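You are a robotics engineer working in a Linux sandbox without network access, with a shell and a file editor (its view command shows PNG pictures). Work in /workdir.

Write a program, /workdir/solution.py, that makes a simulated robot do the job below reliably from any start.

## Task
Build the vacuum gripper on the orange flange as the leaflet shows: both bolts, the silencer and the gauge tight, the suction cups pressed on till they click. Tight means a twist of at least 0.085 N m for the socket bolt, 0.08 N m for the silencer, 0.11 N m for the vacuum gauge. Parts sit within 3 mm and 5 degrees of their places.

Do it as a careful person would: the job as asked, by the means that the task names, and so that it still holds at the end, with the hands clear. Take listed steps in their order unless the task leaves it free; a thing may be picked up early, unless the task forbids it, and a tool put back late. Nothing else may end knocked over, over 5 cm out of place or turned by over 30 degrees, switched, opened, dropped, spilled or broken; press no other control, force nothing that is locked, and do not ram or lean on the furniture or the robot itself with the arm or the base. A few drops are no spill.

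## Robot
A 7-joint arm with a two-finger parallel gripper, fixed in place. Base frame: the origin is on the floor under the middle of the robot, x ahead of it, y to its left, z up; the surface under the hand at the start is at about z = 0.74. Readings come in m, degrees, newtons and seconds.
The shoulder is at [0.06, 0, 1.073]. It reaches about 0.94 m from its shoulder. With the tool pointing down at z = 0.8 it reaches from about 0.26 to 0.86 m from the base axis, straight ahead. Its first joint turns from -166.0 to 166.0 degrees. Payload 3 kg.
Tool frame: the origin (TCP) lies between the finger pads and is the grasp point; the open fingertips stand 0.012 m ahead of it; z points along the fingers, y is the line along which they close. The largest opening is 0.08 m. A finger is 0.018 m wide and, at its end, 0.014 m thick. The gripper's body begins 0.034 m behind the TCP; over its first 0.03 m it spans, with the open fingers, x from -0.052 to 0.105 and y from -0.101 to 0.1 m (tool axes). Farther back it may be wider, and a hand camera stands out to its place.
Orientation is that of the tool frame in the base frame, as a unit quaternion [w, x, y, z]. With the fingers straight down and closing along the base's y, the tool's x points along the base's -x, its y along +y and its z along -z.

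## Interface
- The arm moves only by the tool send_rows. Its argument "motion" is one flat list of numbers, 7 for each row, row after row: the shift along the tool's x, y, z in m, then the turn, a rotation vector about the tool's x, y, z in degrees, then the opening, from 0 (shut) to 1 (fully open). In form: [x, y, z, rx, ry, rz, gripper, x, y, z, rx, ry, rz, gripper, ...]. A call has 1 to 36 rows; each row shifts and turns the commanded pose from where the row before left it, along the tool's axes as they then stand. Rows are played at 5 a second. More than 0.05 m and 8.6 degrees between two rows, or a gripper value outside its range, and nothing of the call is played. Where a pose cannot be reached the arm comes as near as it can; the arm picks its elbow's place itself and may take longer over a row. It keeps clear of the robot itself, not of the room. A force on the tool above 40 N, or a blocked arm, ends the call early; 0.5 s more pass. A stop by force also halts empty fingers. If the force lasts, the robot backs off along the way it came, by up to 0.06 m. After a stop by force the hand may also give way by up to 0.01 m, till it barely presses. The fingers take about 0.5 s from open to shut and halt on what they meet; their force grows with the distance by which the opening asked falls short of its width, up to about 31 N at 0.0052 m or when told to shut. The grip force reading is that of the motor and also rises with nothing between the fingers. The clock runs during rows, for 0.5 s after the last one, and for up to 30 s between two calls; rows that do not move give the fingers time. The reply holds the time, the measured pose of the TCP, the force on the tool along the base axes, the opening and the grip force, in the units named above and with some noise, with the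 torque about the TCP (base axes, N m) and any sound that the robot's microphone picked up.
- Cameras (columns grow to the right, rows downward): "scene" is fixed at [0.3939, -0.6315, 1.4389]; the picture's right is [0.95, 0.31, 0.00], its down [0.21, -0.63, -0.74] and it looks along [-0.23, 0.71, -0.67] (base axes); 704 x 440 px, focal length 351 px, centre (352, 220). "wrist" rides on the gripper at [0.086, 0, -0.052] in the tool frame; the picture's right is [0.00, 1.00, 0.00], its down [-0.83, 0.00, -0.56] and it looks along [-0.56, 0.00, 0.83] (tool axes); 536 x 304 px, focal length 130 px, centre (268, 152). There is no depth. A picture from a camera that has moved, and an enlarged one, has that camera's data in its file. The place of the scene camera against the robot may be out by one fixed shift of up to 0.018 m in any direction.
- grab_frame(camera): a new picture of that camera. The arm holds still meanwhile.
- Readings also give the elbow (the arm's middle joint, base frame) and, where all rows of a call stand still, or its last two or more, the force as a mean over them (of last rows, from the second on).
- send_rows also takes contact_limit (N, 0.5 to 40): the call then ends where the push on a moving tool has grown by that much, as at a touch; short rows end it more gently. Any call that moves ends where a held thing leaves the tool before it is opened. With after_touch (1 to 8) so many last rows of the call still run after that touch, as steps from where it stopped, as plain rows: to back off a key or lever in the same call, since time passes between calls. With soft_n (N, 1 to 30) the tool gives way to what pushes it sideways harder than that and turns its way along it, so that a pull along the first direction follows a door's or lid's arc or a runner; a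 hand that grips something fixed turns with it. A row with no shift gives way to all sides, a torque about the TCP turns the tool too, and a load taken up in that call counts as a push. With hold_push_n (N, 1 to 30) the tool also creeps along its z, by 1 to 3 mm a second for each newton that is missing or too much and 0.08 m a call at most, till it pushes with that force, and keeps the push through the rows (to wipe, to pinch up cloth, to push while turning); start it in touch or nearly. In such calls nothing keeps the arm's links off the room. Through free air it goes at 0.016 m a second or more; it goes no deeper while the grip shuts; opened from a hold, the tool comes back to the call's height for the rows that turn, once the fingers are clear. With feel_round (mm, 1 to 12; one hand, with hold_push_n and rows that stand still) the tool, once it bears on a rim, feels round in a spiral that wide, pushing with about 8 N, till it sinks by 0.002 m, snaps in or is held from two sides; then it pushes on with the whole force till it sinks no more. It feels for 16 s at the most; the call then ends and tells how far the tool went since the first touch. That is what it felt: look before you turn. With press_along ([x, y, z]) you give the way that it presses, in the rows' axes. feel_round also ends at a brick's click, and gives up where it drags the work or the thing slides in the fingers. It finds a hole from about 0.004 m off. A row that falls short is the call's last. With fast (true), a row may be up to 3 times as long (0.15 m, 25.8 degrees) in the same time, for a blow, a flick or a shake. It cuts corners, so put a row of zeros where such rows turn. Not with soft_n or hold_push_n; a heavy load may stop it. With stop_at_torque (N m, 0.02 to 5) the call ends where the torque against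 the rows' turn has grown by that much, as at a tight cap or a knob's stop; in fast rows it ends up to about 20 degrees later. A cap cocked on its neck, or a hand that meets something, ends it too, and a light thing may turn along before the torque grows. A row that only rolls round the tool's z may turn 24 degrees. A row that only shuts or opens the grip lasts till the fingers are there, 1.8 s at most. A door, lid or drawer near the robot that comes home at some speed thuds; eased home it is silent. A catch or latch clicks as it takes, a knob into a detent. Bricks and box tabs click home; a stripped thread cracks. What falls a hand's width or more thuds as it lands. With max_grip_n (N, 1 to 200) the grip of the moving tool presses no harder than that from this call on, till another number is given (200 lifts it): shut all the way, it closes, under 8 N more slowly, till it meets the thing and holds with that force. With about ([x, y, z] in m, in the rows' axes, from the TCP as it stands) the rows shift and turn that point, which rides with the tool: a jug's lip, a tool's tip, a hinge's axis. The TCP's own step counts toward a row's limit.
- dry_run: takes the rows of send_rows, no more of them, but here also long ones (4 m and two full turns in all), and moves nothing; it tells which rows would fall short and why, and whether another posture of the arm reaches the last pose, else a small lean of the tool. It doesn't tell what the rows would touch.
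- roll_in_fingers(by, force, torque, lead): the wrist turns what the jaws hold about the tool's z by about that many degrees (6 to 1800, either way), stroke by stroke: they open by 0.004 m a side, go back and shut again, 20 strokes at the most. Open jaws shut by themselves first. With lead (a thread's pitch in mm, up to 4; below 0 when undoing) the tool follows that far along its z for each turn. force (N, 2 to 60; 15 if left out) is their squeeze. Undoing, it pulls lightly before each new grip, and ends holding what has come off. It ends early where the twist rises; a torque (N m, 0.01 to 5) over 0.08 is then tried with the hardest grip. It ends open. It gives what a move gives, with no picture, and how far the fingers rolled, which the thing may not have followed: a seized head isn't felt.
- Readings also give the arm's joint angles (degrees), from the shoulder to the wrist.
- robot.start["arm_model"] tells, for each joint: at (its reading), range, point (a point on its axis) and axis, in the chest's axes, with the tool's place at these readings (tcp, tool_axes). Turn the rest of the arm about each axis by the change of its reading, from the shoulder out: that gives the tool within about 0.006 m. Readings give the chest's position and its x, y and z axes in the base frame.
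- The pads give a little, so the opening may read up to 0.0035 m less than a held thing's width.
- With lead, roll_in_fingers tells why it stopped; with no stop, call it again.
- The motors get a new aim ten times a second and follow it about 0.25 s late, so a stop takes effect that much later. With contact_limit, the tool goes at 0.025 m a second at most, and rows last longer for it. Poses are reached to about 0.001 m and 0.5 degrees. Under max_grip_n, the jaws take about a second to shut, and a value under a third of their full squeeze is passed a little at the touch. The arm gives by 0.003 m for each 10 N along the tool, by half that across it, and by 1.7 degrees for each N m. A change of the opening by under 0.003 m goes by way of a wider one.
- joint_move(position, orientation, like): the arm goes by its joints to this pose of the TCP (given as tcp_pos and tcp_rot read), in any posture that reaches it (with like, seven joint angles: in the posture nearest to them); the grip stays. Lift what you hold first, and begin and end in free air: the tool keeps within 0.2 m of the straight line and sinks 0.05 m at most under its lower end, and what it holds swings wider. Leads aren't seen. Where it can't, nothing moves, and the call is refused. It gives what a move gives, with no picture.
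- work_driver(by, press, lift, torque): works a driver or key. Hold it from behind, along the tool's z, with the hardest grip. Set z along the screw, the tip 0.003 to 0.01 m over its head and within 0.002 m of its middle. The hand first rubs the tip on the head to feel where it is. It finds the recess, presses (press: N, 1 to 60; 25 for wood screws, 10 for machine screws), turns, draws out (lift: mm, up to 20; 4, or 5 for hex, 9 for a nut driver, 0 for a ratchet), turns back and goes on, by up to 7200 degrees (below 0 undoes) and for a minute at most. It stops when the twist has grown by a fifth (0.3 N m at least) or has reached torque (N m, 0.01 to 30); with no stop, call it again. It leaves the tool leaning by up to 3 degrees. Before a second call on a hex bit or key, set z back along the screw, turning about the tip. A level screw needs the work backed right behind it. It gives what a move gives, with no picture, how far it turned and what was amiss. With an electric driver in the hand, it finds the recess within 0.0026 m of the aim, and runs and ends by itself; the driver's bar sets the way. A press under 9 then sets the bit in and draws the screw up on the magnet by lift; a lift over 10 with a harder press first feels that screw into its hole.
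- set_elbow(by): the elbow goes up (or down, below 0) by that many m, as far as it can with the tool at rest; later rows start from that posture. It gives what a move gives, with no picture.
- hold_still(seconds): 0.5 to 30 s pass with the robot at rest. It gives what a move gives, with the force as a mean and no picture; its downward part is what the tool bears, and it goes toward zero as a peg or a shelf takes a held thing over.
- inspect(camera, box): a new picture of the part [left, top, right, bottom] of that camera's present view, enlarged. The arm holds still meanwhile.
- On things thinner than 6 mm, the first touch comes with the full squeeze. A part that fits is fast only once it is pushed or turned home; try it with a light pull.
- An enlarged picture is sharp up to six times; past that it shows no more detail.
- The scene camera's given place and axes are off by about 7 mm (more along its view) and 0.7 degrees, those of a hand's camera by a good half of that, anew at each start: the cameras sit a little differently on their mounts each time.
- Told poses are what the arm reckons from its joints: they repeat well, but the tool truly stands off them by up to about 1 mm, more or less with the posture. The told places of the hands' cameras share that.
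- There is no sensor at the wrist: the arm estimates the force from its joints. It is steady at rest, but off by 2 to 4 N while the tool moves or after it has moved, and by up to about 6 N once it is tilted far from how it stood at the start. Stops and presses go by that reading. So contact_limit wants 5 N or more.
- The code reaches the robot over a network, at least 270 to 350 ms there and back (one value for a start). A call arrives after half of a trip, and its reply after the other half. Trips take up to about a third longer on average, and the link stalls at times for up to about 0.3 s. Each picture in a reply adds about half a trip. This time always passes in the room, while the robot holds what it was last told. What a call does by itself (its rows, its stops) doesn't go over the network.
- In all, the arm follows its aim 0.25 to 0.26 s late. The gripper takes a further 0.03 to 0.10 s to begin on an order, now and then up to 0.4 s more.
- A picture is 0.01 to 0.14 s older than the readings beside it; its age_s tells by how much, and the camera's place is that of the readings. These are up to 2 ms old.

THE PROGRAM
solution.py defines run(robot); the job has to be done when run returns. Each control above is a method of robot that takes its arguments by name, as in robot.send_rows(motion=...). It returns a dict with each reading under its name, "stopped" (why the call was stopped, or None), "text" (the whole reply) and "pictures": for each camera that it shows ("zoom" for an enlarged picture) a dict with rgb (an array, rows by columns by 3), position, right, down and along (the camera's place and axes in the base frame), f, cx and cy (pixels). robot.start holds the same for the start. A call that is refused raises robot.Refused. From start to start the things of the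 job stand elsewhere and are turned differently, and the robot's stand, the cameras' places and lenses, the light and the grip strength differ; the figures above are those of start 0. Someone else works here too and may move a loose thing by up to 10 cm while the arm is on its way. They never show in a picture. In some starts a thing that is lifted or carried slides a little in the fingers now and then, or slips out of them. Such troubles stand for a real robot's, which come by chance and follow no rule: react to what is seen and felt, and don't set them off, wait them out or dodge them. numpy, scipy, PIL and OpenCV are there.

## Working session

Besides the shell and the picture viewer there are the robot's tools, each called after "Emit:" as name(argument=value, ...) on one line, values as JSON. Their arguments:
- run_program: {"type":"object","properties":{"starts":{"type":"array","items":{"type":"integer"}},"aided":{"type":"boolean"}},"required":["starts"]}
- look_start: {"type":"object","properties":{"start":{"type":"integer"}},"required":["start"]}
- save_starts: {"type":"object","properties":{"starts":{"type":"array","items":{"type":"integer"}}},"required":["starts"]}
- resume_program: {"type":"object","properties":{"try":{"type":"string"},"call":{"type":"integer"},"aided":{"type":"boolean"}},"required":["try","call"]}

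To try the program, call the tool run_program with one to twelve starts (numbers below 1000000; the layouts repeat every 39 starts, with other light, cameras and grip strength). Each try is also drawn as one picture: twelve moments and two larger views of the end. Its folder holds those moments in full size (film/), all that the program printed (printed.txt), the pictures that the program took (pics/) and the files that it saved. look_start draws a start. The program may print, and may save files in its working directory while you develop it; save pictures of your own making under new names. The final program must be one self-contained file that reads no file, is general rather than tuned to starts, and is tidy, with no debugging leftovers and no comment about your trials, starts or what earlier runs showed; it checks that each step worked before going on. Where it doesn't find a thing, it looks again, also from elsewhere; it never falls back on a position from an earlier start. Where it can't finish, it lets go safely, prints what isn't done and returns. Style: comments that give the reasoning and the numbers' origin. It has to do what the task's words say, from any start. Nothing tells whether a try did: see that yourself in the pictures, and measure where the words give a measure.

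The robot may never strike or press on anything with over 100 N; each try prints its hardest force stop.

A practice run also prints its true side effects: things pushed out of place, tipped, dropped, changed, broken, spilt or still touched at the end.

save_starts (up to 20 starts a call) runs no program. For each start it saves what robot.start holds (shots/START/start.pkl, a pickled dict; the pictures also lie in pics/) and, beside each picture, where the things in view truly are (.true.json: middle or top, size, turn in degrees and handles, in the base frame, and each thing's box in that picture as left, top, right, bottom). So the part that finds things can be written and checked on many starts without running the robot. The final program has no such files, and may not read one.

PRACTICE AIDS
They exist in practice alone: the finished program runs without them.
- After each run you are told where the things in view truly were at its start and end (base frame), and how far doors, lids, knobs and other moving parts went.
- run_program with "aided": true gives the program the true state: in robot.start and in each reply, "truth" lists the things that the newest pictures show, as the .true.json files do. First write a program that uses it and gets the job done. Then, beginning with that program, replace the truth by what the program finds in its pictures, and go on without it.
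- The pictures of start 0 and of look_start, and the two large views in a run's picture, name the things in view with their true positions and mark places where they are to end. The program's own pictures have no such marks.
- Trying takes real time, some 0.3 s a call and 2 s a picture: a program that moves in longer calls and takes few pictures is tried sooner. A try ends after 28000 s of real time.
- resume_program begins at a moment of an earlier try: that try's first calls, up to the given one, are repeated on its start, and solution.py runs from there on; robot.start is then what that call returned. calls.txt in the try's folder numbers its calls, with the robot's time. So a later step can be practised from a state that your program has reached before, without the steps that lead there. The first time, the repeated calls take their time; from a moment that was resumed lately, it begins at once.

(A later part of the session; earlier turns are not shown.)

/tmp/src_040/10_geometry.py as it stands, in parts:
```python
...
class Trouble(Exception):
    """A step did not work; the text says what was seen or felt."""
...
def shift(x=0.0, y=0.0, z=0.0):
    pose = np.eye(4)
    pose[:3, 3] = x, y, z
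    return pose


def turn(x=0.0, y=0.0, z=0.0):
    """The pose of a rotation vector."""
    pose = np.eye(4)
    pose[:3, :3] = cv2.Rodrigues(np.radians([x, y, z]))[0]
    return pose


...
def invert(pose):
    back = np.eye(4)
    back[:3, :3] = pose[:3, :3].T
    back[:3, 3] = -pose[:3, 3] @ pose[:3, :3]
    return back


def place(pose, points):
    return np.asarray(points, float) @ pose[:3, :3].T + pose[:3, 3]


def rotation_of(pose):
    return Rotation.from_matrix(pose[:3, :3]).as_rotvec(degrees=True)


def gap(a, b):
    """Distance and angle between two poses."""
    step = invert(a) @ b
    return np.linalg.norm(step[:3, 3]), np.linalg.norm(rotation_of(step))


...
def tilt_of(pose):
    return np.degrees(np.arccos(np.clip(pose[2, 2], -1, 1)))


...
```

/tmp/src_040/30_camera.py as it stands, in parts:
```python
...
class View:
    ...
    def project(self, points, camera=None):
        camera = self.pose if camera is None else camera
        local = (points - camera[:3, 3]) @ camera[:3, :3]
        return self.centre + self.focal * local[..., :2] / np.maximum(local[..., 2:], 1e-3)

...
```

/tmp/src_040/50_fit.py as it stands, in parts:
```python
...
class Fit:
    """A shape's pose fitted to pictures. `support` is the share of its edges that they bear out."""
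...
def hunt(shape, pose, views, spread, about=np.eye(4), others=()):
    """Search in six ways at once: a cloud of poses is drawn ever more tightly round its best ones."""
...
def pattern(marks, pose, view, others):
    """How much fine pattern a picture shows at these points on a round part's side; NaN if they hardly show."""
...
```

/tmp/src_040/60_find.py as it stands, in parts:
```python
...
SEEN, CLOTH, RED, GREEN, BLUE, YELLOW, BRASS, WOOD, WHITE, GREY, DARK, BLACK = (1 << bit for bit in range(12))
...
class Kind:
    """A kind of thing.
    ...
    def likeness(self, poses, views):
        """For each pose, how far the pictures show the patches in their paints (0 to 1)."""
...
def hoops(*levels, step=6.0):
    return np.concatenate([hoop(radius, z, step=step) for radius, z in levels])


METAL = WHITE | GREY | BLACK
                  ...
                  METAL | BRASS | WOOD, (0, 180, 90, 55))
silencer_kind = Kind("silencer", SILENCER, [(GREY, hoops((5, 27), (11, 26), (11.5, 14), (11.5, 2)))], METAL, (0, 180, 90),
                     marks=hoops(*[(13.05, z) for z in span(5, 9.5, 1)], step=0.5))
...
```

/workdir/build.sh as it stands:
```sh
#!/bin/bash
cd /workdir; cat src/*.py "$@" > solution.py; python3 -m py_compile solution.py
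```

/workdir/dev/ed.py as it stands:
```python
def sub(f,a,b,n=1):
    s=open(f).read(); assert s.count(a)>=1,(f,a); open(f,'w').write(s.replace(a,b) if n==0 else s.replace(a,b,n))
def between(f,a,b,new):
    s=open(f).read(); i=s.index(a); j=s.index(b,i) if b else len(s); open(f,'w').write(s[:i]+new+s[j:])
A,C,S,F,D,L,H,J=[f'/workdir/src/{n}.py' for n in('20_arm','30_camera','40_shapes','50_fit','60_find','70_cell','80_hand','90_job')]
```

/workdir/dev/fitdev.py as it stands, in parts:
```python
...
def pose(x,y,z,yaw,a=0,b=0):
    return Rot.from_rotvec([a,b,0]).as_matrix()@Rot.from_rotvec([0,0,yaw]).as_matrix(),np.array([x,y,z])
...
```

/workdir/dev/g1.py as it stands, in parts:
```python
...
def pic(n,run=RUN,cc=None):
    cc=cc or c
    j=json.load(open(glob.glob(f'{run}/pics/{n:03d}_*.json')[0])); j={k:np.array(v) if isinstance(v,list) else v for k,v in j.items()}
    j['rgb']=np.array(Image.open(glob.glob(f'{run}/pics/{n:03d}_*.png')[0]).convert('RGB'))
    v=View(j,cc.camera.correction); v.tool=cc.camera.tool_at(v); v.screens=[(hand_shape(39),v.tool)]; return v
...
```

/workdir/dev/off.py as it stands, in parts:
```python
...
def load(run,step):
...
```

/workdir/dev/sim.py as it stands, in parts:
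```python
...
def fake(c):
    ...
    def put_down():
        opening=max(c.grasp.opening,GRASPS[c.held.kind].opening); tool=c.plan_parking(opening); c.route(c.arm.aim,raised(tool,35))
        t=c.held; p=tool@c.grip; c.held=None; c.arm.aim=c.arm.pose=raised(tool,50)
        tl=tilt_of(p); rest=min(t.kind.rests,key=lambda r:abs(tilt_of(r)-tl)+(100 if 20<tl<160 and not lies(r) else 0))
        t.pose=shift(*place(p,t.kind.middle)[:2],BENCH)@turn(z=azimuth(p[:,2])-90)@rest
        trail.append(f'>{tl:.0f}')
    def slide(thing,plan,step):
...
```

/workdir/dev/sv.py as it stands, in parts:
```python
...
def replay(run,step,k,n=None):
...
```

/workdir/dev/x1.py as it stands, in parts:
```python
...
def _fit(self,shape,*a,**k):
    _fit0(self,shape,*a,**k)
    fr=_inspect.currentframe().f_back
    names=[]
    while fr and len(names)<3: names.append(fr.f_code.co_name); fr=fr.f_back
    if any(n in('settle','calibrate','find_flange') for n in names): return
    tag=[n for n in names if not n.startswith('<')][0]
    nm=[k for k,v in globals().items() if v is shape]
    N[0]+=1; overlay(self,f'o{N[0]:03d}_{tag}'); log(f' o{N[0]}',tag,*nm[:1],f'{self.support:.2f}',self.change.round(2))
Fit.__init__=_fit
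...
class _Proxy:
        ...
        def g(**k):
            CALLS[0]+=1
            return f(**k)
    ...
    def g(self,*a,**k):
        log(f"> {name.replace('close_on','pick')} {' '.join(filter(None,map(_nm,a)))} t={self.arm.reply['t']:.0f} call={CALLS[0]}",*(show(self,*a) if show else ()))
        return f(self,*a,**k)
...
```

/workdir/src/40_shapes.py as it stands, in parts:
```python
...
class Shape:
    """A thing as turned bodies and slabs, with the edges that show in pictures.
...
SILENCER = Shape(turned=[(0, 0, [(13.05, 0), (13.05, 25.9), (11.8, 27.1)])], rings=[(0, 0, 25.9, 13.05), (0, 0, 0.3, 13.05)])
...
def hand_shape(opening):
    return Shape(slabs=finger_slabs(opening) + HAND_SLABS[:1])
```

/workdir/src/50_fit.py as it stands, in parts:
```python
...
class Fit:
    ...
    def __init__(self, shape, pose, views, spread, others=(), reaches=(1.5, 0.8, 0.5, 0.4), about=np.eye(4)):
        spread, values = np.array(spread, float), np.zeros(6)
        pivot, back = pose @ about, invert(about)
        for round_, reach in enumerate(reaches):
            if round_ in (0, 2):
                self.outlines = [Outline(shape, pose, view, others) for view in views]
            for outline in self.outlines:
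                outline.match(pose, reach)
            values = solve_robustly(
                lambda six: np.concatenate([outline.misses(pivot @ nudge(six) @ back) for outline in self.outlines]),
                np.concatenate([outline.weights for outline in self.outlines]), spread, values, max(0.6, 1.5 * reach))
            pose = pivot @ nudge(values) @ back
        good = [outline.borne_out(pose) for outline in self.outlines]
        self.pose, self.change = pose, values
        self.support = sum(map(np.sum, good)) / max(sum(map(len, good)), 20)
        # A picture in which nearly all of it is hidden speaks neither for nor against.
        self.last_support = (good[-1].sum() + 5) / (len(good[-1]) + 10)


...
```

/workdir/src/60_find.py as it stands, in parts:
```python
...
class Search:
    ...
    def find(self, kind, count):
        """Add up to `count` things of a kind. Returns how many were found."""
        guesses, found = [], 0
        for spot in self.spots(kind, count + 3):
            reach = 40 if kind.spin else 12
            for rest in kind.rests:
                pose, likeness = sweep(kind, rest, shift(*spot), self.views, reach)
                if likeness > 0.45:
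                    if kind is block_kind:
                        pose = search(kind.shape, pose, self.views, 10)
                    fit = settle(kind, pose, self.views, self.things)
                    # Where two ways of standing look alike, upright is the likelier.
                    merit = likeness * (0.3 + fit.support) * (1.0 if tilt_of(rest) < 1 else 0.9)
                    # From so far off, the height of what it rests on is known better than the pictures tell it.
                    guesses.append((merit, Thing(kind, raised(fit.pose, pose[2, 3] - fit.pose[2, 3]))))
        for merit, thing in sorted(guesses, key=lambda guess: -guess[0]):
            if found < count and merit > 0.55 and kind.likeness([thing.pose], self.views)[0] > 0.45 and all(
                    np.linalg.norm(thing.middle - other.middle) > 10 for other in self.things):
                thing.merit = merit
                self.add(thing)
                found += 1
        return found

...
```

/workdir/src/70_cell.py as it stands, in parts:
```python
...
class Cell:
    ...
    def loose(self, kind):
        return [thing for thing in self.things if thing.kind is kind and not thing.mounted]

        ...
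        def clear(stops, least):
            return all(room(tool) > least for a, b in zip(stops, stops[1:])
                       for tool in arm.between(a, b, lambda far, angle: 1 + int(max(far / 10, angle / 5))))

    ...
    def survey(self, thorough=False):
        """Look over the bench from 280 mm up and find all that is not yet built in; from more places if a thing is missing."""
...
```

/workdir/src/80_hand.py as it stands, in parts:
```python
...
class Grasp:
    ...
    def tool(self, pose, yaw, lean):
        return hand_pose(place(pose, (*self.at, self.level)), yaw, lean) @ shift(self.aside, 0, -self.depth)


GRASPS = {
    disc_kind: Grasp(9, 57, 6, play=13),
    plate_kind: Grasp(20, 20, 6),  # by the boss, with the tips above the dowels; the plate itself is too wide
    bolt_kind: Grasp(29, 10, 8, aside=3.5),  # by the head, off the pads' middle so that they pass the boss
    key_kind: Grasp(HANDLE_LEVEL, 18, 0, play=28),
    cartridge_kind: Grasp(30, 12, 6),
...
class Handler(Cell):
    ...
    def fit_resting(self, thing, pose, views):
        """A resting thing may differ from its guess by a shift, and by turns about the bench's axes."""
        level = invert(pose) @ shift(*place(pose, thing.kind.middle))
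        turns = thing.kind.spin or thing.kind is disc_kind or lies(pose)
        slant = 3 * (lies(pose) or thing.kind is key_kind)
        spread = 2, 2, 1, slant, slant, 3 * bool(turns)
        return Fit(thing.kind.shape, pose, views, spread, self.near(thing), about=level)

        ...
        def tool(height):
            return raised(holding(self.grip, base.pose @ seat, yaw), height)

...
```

```bash
cd /workdir; python3 - <<'E'
exec(open('/workdir/dev/ed.py').read())
between(S,'SILENCER = Shape(','GAUGE = Shape(','''SILENCER = Shape(turned=[(0, 0, [(13.3, 0), (13, 25.6), (11.8, 27)])],
                 rings=[(0, 0, 27, 11.8), (0, 0, 25.6, 13), (0, 0, 0.5, 13.3)])
''')
between(H,'''        if fit.support < 0.45:
            raise Trouble(f"the {kind.name} is not where it was seen")''','    def close_on','''        if kind.marks is not None:
            # The marked end shows some three times as much pattern as the other.
            other = fit.pose @ shift(z=kind.shape.length) @ turn(x=180)
            odds = 1.6 if tilt_of(fit.pose) < 20 else 1.0
            if pattern(kind.marks, other, view, near) > odds * pattern(kind.marks, fit.pose, view, near):
                fit = self.fit_resting(thing, other, [view])
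        if fit.support < 0.45:
            raise Trouble(f"the {kind.name} is not where it was seen")
        thing.pose = fit.pose
        return view

''')
E
cat > dev/g6.py <<'E'
__name__='x'
exec(open('/workdir/dev/g1.py').read())
OLD={silencer_kind:Shape(turned=[(0, 0, [(13.05, 0), (13.05, 25.9), (11.8, 27.1)])], rings=[(0, 0, 25.9, 13.05), (0, 0, 0.3, 13.05)]),
 gauge_kind:Shape(turned=[(0, 0, [(4.5, 0), (4.5, 15.4), (14.8, 15.4), (14.8, 25.6), (13.5, 27.2)])],rings=[(0, 0, 27.2, 12.6), (0, 0, 25.6, 14.8), (0, 0, 15.4, 14.8), (0, 0, 0.4, 4.5)])}
for kind,step,w in ((silencer_kind,10,25),(gauge_kind,11,28)):
  grip=invert(GRASPS[kind].tool(np.eye(4),0,0))
  for r in [f'040_start{n}' for n in (111,112,114,116,118,120,121)]:
    cc=load(r,step); d='/workdir/runs/'+r; k=0
    for f in sorted(glob.glob(d+'/pics/*_zoom.json')):
        n=int(f.split('/')[-1].split('_')[0]); j=json.load(open(f))
        if n<pickle.load(open(f'{d}/state{step:02d}.pkl','rb'))['calls'] or j['f']<600 or j['position'][2]<.9: continue
        v=pic(n,d,cc); v.screens=[(hand_shape(w),v.tool)]
        if np.abs(v.project(place(v.tool@grip,kind.middle))-[268,152]).max()>50: continue
        o=[]
        for G in (OLD[kind],kind.shape):
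            fit=Fit(G,v.tool@grip,[v],(.6,1,.7,1,2,0),about=invert(grip)); g=invert(v.tool)@fit.pose
            if fit.support<.45 and not o: break
            s=hunt(G,v.tool@grip,[v],(6,.3,9,.5,18,0),invert(grip)); h=Fit(G,s,[v],(1,.5,1,1,2,0),about=invert(s)@v.tool)
            o.append(f'{fit.support:.2f} {g[:3,3].round(1)} wide {h.support:.2f} off {gap(fit.pose,h.pose)[0]:.1f}')
        if o: print(kind.name[:4],r[-3:],n,' | '.join(o)); k+=1
        if k==2: break
E
python3 dev/g6.py
```

```text
sile 112 362 0.46 [-0.5 -0.  26.9] wide 0.54 off 5.6 | 0.48 [ 0.9 -0.4 27.1] wide 0.41 off 8.7
sile 112 367 0.49 [-1.3  0.1 26.8] wide 0.43 off 9.1 | 0.45 [ 0.6 -0.2 27.2] wide 0.37 off 7.2
sile 116 408 0.47 [ 0.   0.3 26.5] wide 0.47 off 11.4 | 0.45 [ 0.2  0.1 26.4] wide 0.56 off 3.4
sile 116 411 0.51 [-0.   0.4 26.5] wide 0.35 off 16.0 | 0.47 [ 0.2  0.2 26.4] wide 0.34 off 17.5
sile 120 414 0.49 [-0.4  0.3 26.1] wide 0.33 off 17.2 | 0.39 [-1.1  0.  26.8] wide 0.45 off 3.5
sile 120 417 0.47 [-0.2  0.3 26. ] wide 0.48 off 13.5 | 0.42 [-1.1  0.1 26.8] wide 0.47 off 3.7
vacu 112 359 0.82 [ 0.3 -0.  28.5] wide 0.82 off 0.1 | 0.84 [ 0.5 -0.  28.4] wide 0.85 off 0.0
vacu 112 362 0.81 [ 0.3 -0.  28.5] wide 0.81 off 0.1 | 0.85 [ 0.5 -0.  28.3] wide 0.85 off 0.2
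vacu 116 408 0.80 [-0.5 -0.3 27.9] wide 0.80 off 0.2 | 0.83 [-0.3 -0.3 27.8] wide 0.83 off 0.1
vacu 116 411 0.80 [-0.5 -0.2 27.9] wide 0.81 off 0.1 | 0.81 [-0.2 -0.2 27.7] wide 0.81 off 0.1
vacu 120 414 0.76 [-0.2 -0.3 27.2] wide 0.75 off 0.1 | 0.76 [-0.  -0.3 27.1] wide 0.76 off 0.3
vacu 120 417 0.77 [-0.2 -0.3 27.2] wide 0.76 off 0.1 | 0.77 [ 0.  -0.3 27.1] wide 0.79 off 0.2
```

```bash
cd /workdir; sed -i "s/j\['f'\]<600 or j\['position'\]\[2\]<.9/j['f']<400 or j['position'][2]<.85/; s/fit.support<.45 and not o/fit.support<.58 and not o/; s/(111,112,114,116,118,120,121)/(110,111,112,113,114,115,116,118,119,120,121)/" dev/g6.py; sed -i 's/((silencer_kind,10,25),(gauge_kind,11,28))/((silencer_kind,10,25),)/' dev/g6.py; python3 dev/g6.py
```

```text
sile 110 434 0.65 [ 0.  -0.2 27.3] wide 0.78 off 3.6 | 0.88 [-0.  -0.2 27.3] wide 0.72 off 0.8
sile 110 436 0.74 [ 0.1 -0.2 27.4] wide 0.40 off 14.8 | 0.93 [-0.  -0.2 27.3] wide 0.95 off 0.1
sile 111 515 0.73 [-0.3  0.3 27. ] wide 0.68 off 3.2 | 0.91 [-0.4  0.2 27. ] wide 0.92 off 0.2
sile 111 517 0.82 [-0.4  0.3 27.1] wide 0.67 off 1.1 | 0.92 [-0.4  0.2 27.1] wide 0.91 off 0.2
sile 113 702 0.75 [-0.4  0.  26.9] wide 0.71 off 1.0 | 0.89 [-0.5 -0.  27. ] wide 0.21 off 16.8
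sile 113 705 0.80 [-0.4  0.1 27. ] wide 0.64 off 2.9 | 0.90 [-0.6  0.  27.1] wide 0.87 off 0.3
sile 114 301 0.78 [-0.2  0.4 26.4] wide 0.69 off 1.3 | 0.92 [-0.2  0.4 26.2] wide 0.92 off 0.0
sile 114 303 0.81 [-0.3  0.4 26.4] wide 0.73 off 1.4 | 0.95 [-0.2  0.4 26.3] wide 0.95 off 0.0
sile 116 342 0.74 [ 0.  -0.2 27.7] wide 0.69 off 0.8 | 0.89 [ 0.  -0.2 27.6] wide 0.89 off 0.3
sile 116 344 0.78 [ 0.  -0.3 27.7] wide 0.76 off 0.9 | 0.87 [-0.1 -0.2 27.7] wide 0.85 off 0.4
sile 119 362 0.63 [-0.2  0.1 26.8] wide 0.66 off 1.0 | 0.84 [-0.1  0.1 26.7] wide 0.84 off 0.0
sile 119 364 0.75 [-0.2  0.2 26.8] wide 0.59 off 1.0 | 0.90 [-0.1  0.2 26.7] wide 0.91 off 0.0
sile 120 350 0.58 [-0.3 -0.2 27. ] wide 0.66 off 1.0 | 0.71 [-0.5 -0.2 27.2] wide 0.51 off 7.8
sile 120 352 0.61 [-0.1 -0.  27.2] wide 0.60 off 0.6 | 0.72 [-0.1 -0.2 27.2] wide 0.80 off 1.2
sile 121 506 0.75 [ 0.  -0.1 26.4] wide 0.62 off 0.9 | 0.90 [ 0.2 -0.1 25.9] wide 0.92 off 0.2
sile 121 508 0.80 [ 0.5  0.  26.7] wide 0.66 off 1.0 | 0.86 [ 0.5  0.  26.5] wide 0.87 off 0.1
```

```bash
cd /workdir; cat dev/sv.py
```

```text
exec(open('/workdir/dev/shp.py').read())
def surveys(run):
    """All surveys of a run as lists of mosaic pictures."""
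    d=f'/workdir/runs/{run}'
    zs=sorted(int(f.split('/')[-1].split('_')[0]) for f in glob.glob(d+'/pics/*_zoom.json'))
    cs=[int(l.split()[0]) for l in open(d+'/calls.txt') if 'inspect' in l]
    groups=[];i=0;last=-99
    while i<len(cs)-3:
        if cs[i+3]==cs[i]+3 and len({round(json.load(open(f'{d}/pics/{z:03d}_zoom.json'))['f']) for z in zs[i:i+4]})==1:
            if cs[i]-last>7: groups.append([])
            groups[-1].append(zs[i:i+4]); last=cs[i]+3; i+=4
        else: i+=1
    return d,groups
def mosaic(d,ns,corr):
    j=json.load(open(f'{d}/pics/{ns[0]:03d}_zoom.json')); p={k:np.array(v) if isinstance(v,list) else v for k,v in j.items()}
    T=[np.array(Image.open(f'{d}/pics/{n:03d}_zoom.png').convert('RGB')) for n in ns]
    p['rgb']=np.vstack([np.hstack(T[:2]),np.hstack(T[2:])]); return View(p,corr)
def replay(run,step,k,n=None):
    c=load(run,step); d,G=surveys(run); views=[mosaic(d,ns,c.camera.correction) for ns in G[k][:n]]
    it=iter(views); c.arm.width=60
    c.travel=lambda tool:None; c.untwist=lambda:None
    def nxt():
        return next(it)
    c.camera.mosaic=nxt
    return c,views
```

```bash
cd /workdir; cat > dev/sv2.py <<'E'
exec(open('/workdir/dev/sv.py').read())
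import re
for run in sys.argv[1:]:
    c,views=replay(run,1,0); old=load(run,2)
    try: c.survey()
    except StopIteration: print(run,'needs more views'); continue
    o=[]
    for t in old.things:
        if t.mounted: continue
        m=min((u for u in c.things if u.kind is t.kind),key=lambda u:np.linalg.norm(u.middle-t.middle),default=None)
        if m is None: o.append(f'MISSING {t.kind.name}'); continue
        d=np.linalg.norm(m.middle-t.middle)
        if t.kind in (gauge_kind,silencer_kind) or d>2: o.append(f'{t.kind.name[:5]} d{d:.1f} tilt {tilt_of(m.pose):.0f} {getattr(t,"merit",0):.2f}->{getattr(m,"merit",0):.2f}')
    print(run,*o,flush=True)
E
(python3 dev/sv2.py $(cd runs; ls -d 040_*) > /tmp/a.txt 2>&1 & python3 dev/sv2.py $(cd runs; ls -d 038_*) > /tmp/b.txt 2>&1; wait); cat /tmp/a.txt /tmp/b.txt | tail -30
```

```text
040_start110 vacuu d0.0 tilt 0 0.82->0.85 silen d0.0 tilt 180 1.24->1.11
040_start111 vacuu d0.3 tilt 0 0.71->0.71 silen d0.0 tilt 180 1.23->1.11
040_start112 vacuu d0.3 tilt 0 0.72->0.72 silen d0.0 tilt 180 1.18->1.05
040_start113 vacuu d0.5 tilt 0 0.80->0.81 silen d0.1 tilt 180 1.22->1.08
040_start114 vacuu d0.3 tilt 0 0.83->0.82 silen d0.0 tilt 180 1.20->1.05
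040_start115 vacuu d0.3 tilt 0 0.74->0.75 silen d0.0 tilt 0 1.25->1.13
040_start116 vacuu d0.3 tilt 0 0.66->0.65 silen d0.0 tilt 180 1.11->0.99
040_start117 vacuu d0.3 tilt 0 0.73->0.75 silen d0.0 tilt 0 1.19->1.06
040_start118 vacuu d0.0 tilt 0 0.93->0.89 silen d0.0 tilt 0 1.25->1.13
040_start119 vacuu d0.0 tilt 0 0.90->0.92 silen d0.0 tilt 180 1.24->1.10
040_start120 vacuu d0.1 tilt 0 0.87->0.83 silen d0.0 tilt 180 1.23->1.11
040_start121 vacuu d0.3 tilt 0 0.80->0.79 silen d0.0 tilt 0 1.19->1.06
038_start35 vacuu d0.2 tilt 0 0.80->0.82 silen d0.2 tilt 0 1.24->1.11
038_start57 vacuu d0.1 tilt 0 0.72->0.75 silen d0.1 tilt 0 1.22->1.13
038_start60 vacuu d0.5 tilt 0 0.91->0.87 silen d0.0 tilt 180 1.21->1.09
038_start62 vacuu d0.0 tilt 0 0.89->0.90 silen d0.1 tilt 180 1.23->1.10
038_start63 vacuu d0.3 tilt 0 0.71->0.73 silen d0.1 tilt 180 1.14->1.03
038_start65 vacuu d0.1 tilt 0 0.92->0.94 silen d0.0 tilt 180 1.25->1.12
038_start66 vacuu d0.1 tilt 0 0.91->0.89 silen d0.0 tilt 0 1.24->1.12
038_start67 vacuu d0.2 tilt 0 0.75->0.75 silen d0.0 tilt 180 1.23->1.10
038_start68 vacuu d0.2 tilt 0 0.78->0.76 silen d0.0 tilt 180 1.27->1.13
038_start69 vacuu d0.0 tilt 0 0.84->0.83 silen d0.0 tilt 180 1.19->1.06
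038_start74 vacuu d0.3 tilt 0 0.79->0.80 silen d0.0 tilt 180 1.23->1.10
038_start82 vacuu d0.2 tilt 0 0.81->0.85 silen d0.0 tilt 180 1.19->1.07
```

```bash
cd /workdir; python3 - <<'E'
exec(open('/workdir/dev/ed.py').read())
sub(D,'''silencer_kind = Kind("silencer", SILENCER, [(GREY, hoops((5, 27), (11, 26), (11.5, 14), (11.5, 2)))], METAL, (0, 180, 90),''',
'''# From afar the silencer's ends look alike, so it is taken to be upright until its ribs are seen.
silencer_kind = Kind("silencer", SILENCER, [(GREY, hoops((5, 27), (11, 26), (11.5, 14), (11.5, 2)))], METAL, (0, 90),''')
E
grep -n -A2 "^# From afar the sil" src/60_find.py
(python3 dev/sv2.py $(cd runs; ls -d 040_*) > /tmp/a.txt 2>&1 & python3 dev/sv2.py $(cd runs; ls -d 038_*) > /tmp/b.txt 2>&1; wait); cat /tmp/a.txt /tmp/b.txt | sed 's/vacuu.*silen/silen/' | tail -30
```

```text
148:# From afar the silencer's ends look alike, so it is taken to be upright until its ribs are seen.
149-silencer_kind = Kind("silencer", SILENCER, [(GREY, hoops((5, 27), (11, 26), (11.5, 14), (11.5, 2)))], METAL, (0, 90),
150-                     marks=hoops(*[(13.05, z) for z in span(5, 9.5, 1)], step=0.5))
040_start110 silen d0.0 tilt 0 1.24->1.10
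040_start111 silen d0.0 tilt 0 1.23->1.07
040_start112 silen d0.2 tilt 0 1.18->1.04
040_start113 silen d0.1 tilt 0 1.22->1.04
040_start114 silen d0.0 tilt 0 1.20->1.03
040_start115 silen d0.0 tilt 0 1.25->1.13
040_start116 silen d0.0 tilt 0 1.11->0.94
040_start117 silen d0.0 tilt 0 1.19->1.06
040_start118 silen d0.0 tilt 0 1.25->1.13
040_start119 silen d0.1 tilt 0 1.24->1.07
040_start120 silen d0.0 tilt 0 1.23->1.07
040_start121 silen d0.0 tilt 0 1.19->1.06
038_start35 silen d0.2 tilt 0 1.24->1.11
038_start57 silen d0.1 tilt 0 1.22->1.13
038_start60 silen d0.0 tilt 0 1.21->1.05
038_start62 silen d0.1 tilt 0 1.23->1.04
038_start63 silen d0.1 tilt 0 1.14->1.01
038_start65 silen d0.0 tilt 0 1.25->1.10
038_start66 silen d0.0 tilt 0 1.24->1.12
038_start67 silen d0.1 tilt 0 1.23->1.08
038_start68 silen d0.1 tilt 0 1.27->1.10
038_start69 silen d0.2 tilt 0 1.19->1.02
038_start74 silen d0.1 tilt 0 1.23->1.07
038_start82 silen d0.0 tilt 0 1.19->1.06
```

```bash
cd /workdir; cat > dev/sv3.py <<'E'
exec(open('/workdir/dev/sv.py').read())
_st=settle; G=[]
def settle(kind,pose,views,things,*a):
    f=_st(kind,pose,views,things,*a)
    if kind in(silencer_kind,gauge_kind): G.append((kind,tilt_of(pose),place(f.pose,kind.middle),kind.likeness([pose],views)[0]*(.3+f.support)*(1 if tilt_of(pose)<1 else .9)))
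    return f
for run in sys.argv[1:]:
    G.clear(); c,views=replay(run,1,0)
    try: c.survey()
    except StopIteration: continue
    o=[]
    for k in (silencer_kind,gauge_kind):
        t=c.loose(k)[0]
        near={}
        for kk,tl,m,me in G:
            if kk is k:
                key=f'{tl:.0f}' if np.linalg.norm(m-t.middle)<15 else 'else'; near[key]=max(near.get(key,0),me)
        o.append(k.name[:3]+' '+' '.join(f'{a}:{b:.2f}' for a,b in near.items()))
    print(run[4:],*o,sep=' | ',flush=True)
E
(python3 dev/sv3.py $(cd runs; ls -d 040_*) > /tmp/a.txt 2>&1 & python3 dev/sv3.py $(cd runs; ls -d 038_*) > /tmp/b.txt 2>&1; wait); cat /tmp/a.txt /tmp/b.txt | tail -30
```

```text
start110 | sil 0:1.10 90:0.74 else:0.38 | vac else:0.42 0:0.85 180:0.45 90:0.39 55:0.41
start111 | sil 0:1.07 90:0.69 else:0.35 | vac 0:0.71 180:0.47 90:0.50 55:0.56 else:0.33
start112 | sil else:0.34 0:1.04 90:0.66 | vac 0:0.72 180:0.52 90:0.49 55:0.52 else:0.44
start113 | sil 0:1.04 90:0.74 else:0.34 | vac 0:0.81 180:0.46 90:0.48 55:0.53 else:0.24
start114 | sil 0:1.03 90:0.67 else:0.40 | vac 0:0.81 180:0.52 90:0.49 else:0.45
start115 | sil 0:1.13 90:0.64 else:0.49 | vac 0:0.75 180:0.53 90:0.50 55:0.57 else:0.38
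start116 | sil 0:0.94 90:0.59 else:0.36 | vac 0:0.65 180:0.40 90:0.50 55:0.50 else:0.32
start117 | sil 0:1.06 90:0.74 else:0.39 | vac 0:0.75 180:0.52 90:0.48 55:0.55 else:0.40
start118 | sil 0:1.13 90:0.82 else:0.44 | vac else:0.34 0:0.89 180:0.44 90:0.44 55:0.49
start119 | sil 0:1.07 90:0.59 else:0.36 | vac else:0.46 0:0.92 180:0.49 90:0.41 55:0.44
start120 | sil 0:1.07 90:0.68 else:0.31 | vac else:0.35 0:0.83 180:0.43 90:0.34 55:0.40
start121 | sil 0:1.06 90:0.64 else:0.41 | vac else:0.50 0:0.78 180:0.50 90:0.47 55:0.53
start35 | sil 0:1.11 90:0.60 else:0.37 | vac 0:0.82 180:0.47 90:0.48 55:0.59 else:0.27
start57 | sil 0:1.13 90:0.77 else:0.48 | vac else:0.25 0:0.75 180:0.41 90:0.35 55:0.40
start60 | sil 0:1.05 90:0.74 else:0.37 | vac else:0.44 0:0.87 180:0.48 90:0.51 55:0.58
start62 | sil else:0.33 0:1.04 90:0.74 | vac else:0.45 0:0.90 180:0.43 90:0.46 55:0.46
start63 | sil else:0.33 0:1.01 90:0.58 | vac 0:0.73 180:0.50 90:0.52 55:0.56 else:0.53
start65 | sil 0:1.10 90:0.76 else:0.32 | vac else:0.49 0:0.94 180:0.47
start66 | sil 0:1.12 90:0.70 else:0.40 | vac 0:0.89 180:0.51 90:0.47 55:0.53 else:0.42
start67 | sil 0:1.08 90:0.74 else:0.47 | vac 0:0.75 180:0.58 90:0.50 55:0.52 else:0.41
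start68 | sil 0:1.10 90:0.71 else:0.39 | vac 0:0.76 180:0.52 90:0.53 55:0.58 else:0.36
start69 | sil 0:1.02 90:0.68 else:0.31 | vac else:0.23 0:0.82 180:0.52 90:0.41 55:0.45
start74 | sil 0:1.07 90:0.62 else:0.38 | vac 0:0.80 180:0.52 90:0.45 55:0.58 else:0.33
start82 | sil 0:1.06 90:0.65 else:0.39 | vac else:0.51 0:0.85 180:0.43 90:0.47 55:0.53
```

```bash
cd /workdir; python3 - <<'E'
exec(open('/workdir/dev/ed.py').read())
sub(D,"                thing.merit = merit\n","")
sub(F,"        self.pose, self.change = pose, values\n","        self.pose = pose\n")
sub('/workdir/dev/x1.py',"self.change.round(2))","np.r_[(self.pose-a[0])[:3,3],rotation_of(self.pose@invert(a[0]))].round(1))")
E
./build.sh; awk 'length>120{print FILENAME":"FNR": "length}' src/*.py | wc -l; awk 'length>120{print FILENAME":"FNR": "$0}' src/*.py; python3 -m pycodestyle --version; python3 -m pyflakes --version
```

```text
33
src/20_arm.py:72:         # The arm is straight when its elbow reads 27 degrees; a forearm rolled far may flip a wrist that is bent little.
src/20_arm.py:73:         return (angles, pivots) if inside and angles[3] > 38 and abs(angles[4]) < (68 if angles[5] > 45 else 55) else None
src/30_camera.py:18:         """The gradient after so many pixels of blur; its angle is doubled, so that light and dark may be either way round."""
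src/40_shapes.py:112: FLANGE_FACE = Shape(turned=[rod(32, -42, -19), rod(29, -19, 0)], rings=[(0, 0, 0, 29), (0, 0, -19, 32), (0, 0, -42, 32)])
src/40_shapes.py:132: GAUGE = Shape(turned=[(0, 0, [(4.4, 0), (4.4, 6), (5.8, 6), (5.8, 14.4), (13.8, 14.4), (14.8, 16.4), (14.8, 25.2), (13.8, 27.3)])],
src/50_fit.py:46:         tx, ty = np.moveaxis(self.view.project(world + 0.1 * self.along @ poses[:, :3, :3].transpose(0, 2, 1)) - pixels, -1, 0)
src/60_find.py:132: key_kind = Kind("hex key", KEY, [(YELLOW, dots(span(-25, 25, 7), (-6, 6), (81, 93)))], YELLOW | BRASS | METAL, (0, 90), 180)
src/60_find.py:136: stand_kind = Kind("gauge stand", STAND, [(WOOD, hoops((9, 10), (17, 10))), (CLOTH, hoops((30, 5)))], WOOD | BRASS | BLACK)
src/60_find.py:142: cup_kind = Kind("suction cup", CUP, [(GREEN, hoops((5, 2), (5, 7), (11, 15.6), (8, 22), (13.5, 25)))], GREEN | BLACK, (0, 180, 79, 67))
src/60_find.py:151: cartridge_kind = Kind("ejector cartridge", CARTRIDGE, [(BLUE, hoops(*[(4, z) for z in span(2, 34, 5)]))], BLUE | BLACK, (0, 180, 90),
src/60_find.py:153: bolt_kind = Kind("socket bolt", BOLT, [(BLACK, hoops(*[(1.2, z) for z in span(2, 24, 4)], (3.2, 27), (3.2, 31)))], BLACK, (0, 180, 86))
src/60_find.py:277:             self.add(Thing(key_kind, hunt(KEY, poses[scores.argmax()], self.views, (0.5, 0.5, 0, 4, 4, 15), others=[block.body])))
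src/70_cell.py:102:             arm.leave_to("joint_move", position=(tool[:3, 3] / 1000).tolist(), orientation=[w, x, y, z], like=list(map(float, like)))
src/70_cell.py:116:         points = np.concatenate([place(body[1], body[0].skin(8)) if isinstance(body, tuple) else body for body in bodies])
src/70_cell.py:169:         """Look over the bench from 280 mm up and find all that is not yet built in; from more places if a thing is missing."""
src/70_cell.py:184:                 pixels = views[1].project(place(self.bench, grid(span(-200, 300, 10), span(-200, 150, 10), [-50])[:, :, 0]))
src/80_hand.py:130:         """Groups of grasps for sliding: the key by its handle, the board by an inner peg, the plate by its nearest stem."""
src/80_hand.py:144:                   if other is not thing and (other.kind is leaflet_kind or np.linalg.norm(other.middle - thing.middle) < 400)]
src/80_hand.py:155:                         if room > least and (thing.kind is key_kind or self.room(tool, grasp.width + 2, thing.skin) > 0.5):
src/80_hand.py:181:             poses.append(hunt(kind.shape, thing.pose, [view], (1.5, 1.5, 0, *[3 * (kind is key_kind)] * 2, 8), others=near))
src/80_hand.py:257:         if plan and all(self.room(shift(*part * step) @ plan[0].tool(thing.pose, *plan[1:]), plan[0].opening, points) > 2
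src/80_hand.py:350:             fit = Fit(base.kind.shape, pose, views, (1, 1, 0.5 * len(views), 0, 0, 0.3 if base.mounted else 2), self.near(base))
src/80_hand.py:385:         merit = np.minimum(room, 110) - np.abs(out - 540) / 4 - np.linalg.norm(spots - self.arm.pose[:3, 3], axis=1) / 20
src/90_job.py:34:         neighbours = [other for other in self.others(thing) if other.kind in SMALL_PARTS + (disc_kind,) and not other.mounted]
src/90_job.py:45:                    for key in self.loose(key_kind) if np.linalg.norm(key.middle - thing.middle) < 180 and self.in_its_hole(key))
src/90_job.py:50:         steps = [place(turn(z=inward + swing), (by, 0, 0)) for by in (25, 40, 55, 70, 85) for swing in (0, 25, -25, 50, -50)]
src/90_job.py:63:         return all(other.kind in SMALL_PARTS + (board_kind,) and not other.mounted for other in self.in_the_way((thing, foot), step))
src/90_job.py:70:                        else self.may_slide(other, other, ahead) and self.work_along(other, other, ahead) for other in blockers)
src/90_job.py:131:             if self.held or not any(self.move_away(thing) or self.make_room(thing) for thing in filter(hemmed_in, near)):
src/90_job.py:312:             if not self.held and any(self.in_its_hole(key) and abs(self.turn_back(key)) < 15 for key in self.loose(key_kind)):
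src/90_job.py:342:         thing = self.built_in(kind, plate.pose @ shift(x, y)) or self.mount(kind, plate, shift(x, y, resting), entry, force=8)
src/90_job.py:398:         yield "the silencer", self.screw_on, (silencer_kind, 0, 0, SILENCER_ENTRY, SILENCER_RESTING, SILENCER_SEAT, 1.4, 0.08)
src/90_job.py:399:         yield "the vacuum gauge", self.screw_on, (gauge_kind, *PORT_PLACE, GAUGE_ENTRY, GAUGE_RESTING, GAUGE_SEAT, 1.0, 0.11)
python3.13: No module named pycodestyle
python3.13: No module named pyflakes
```

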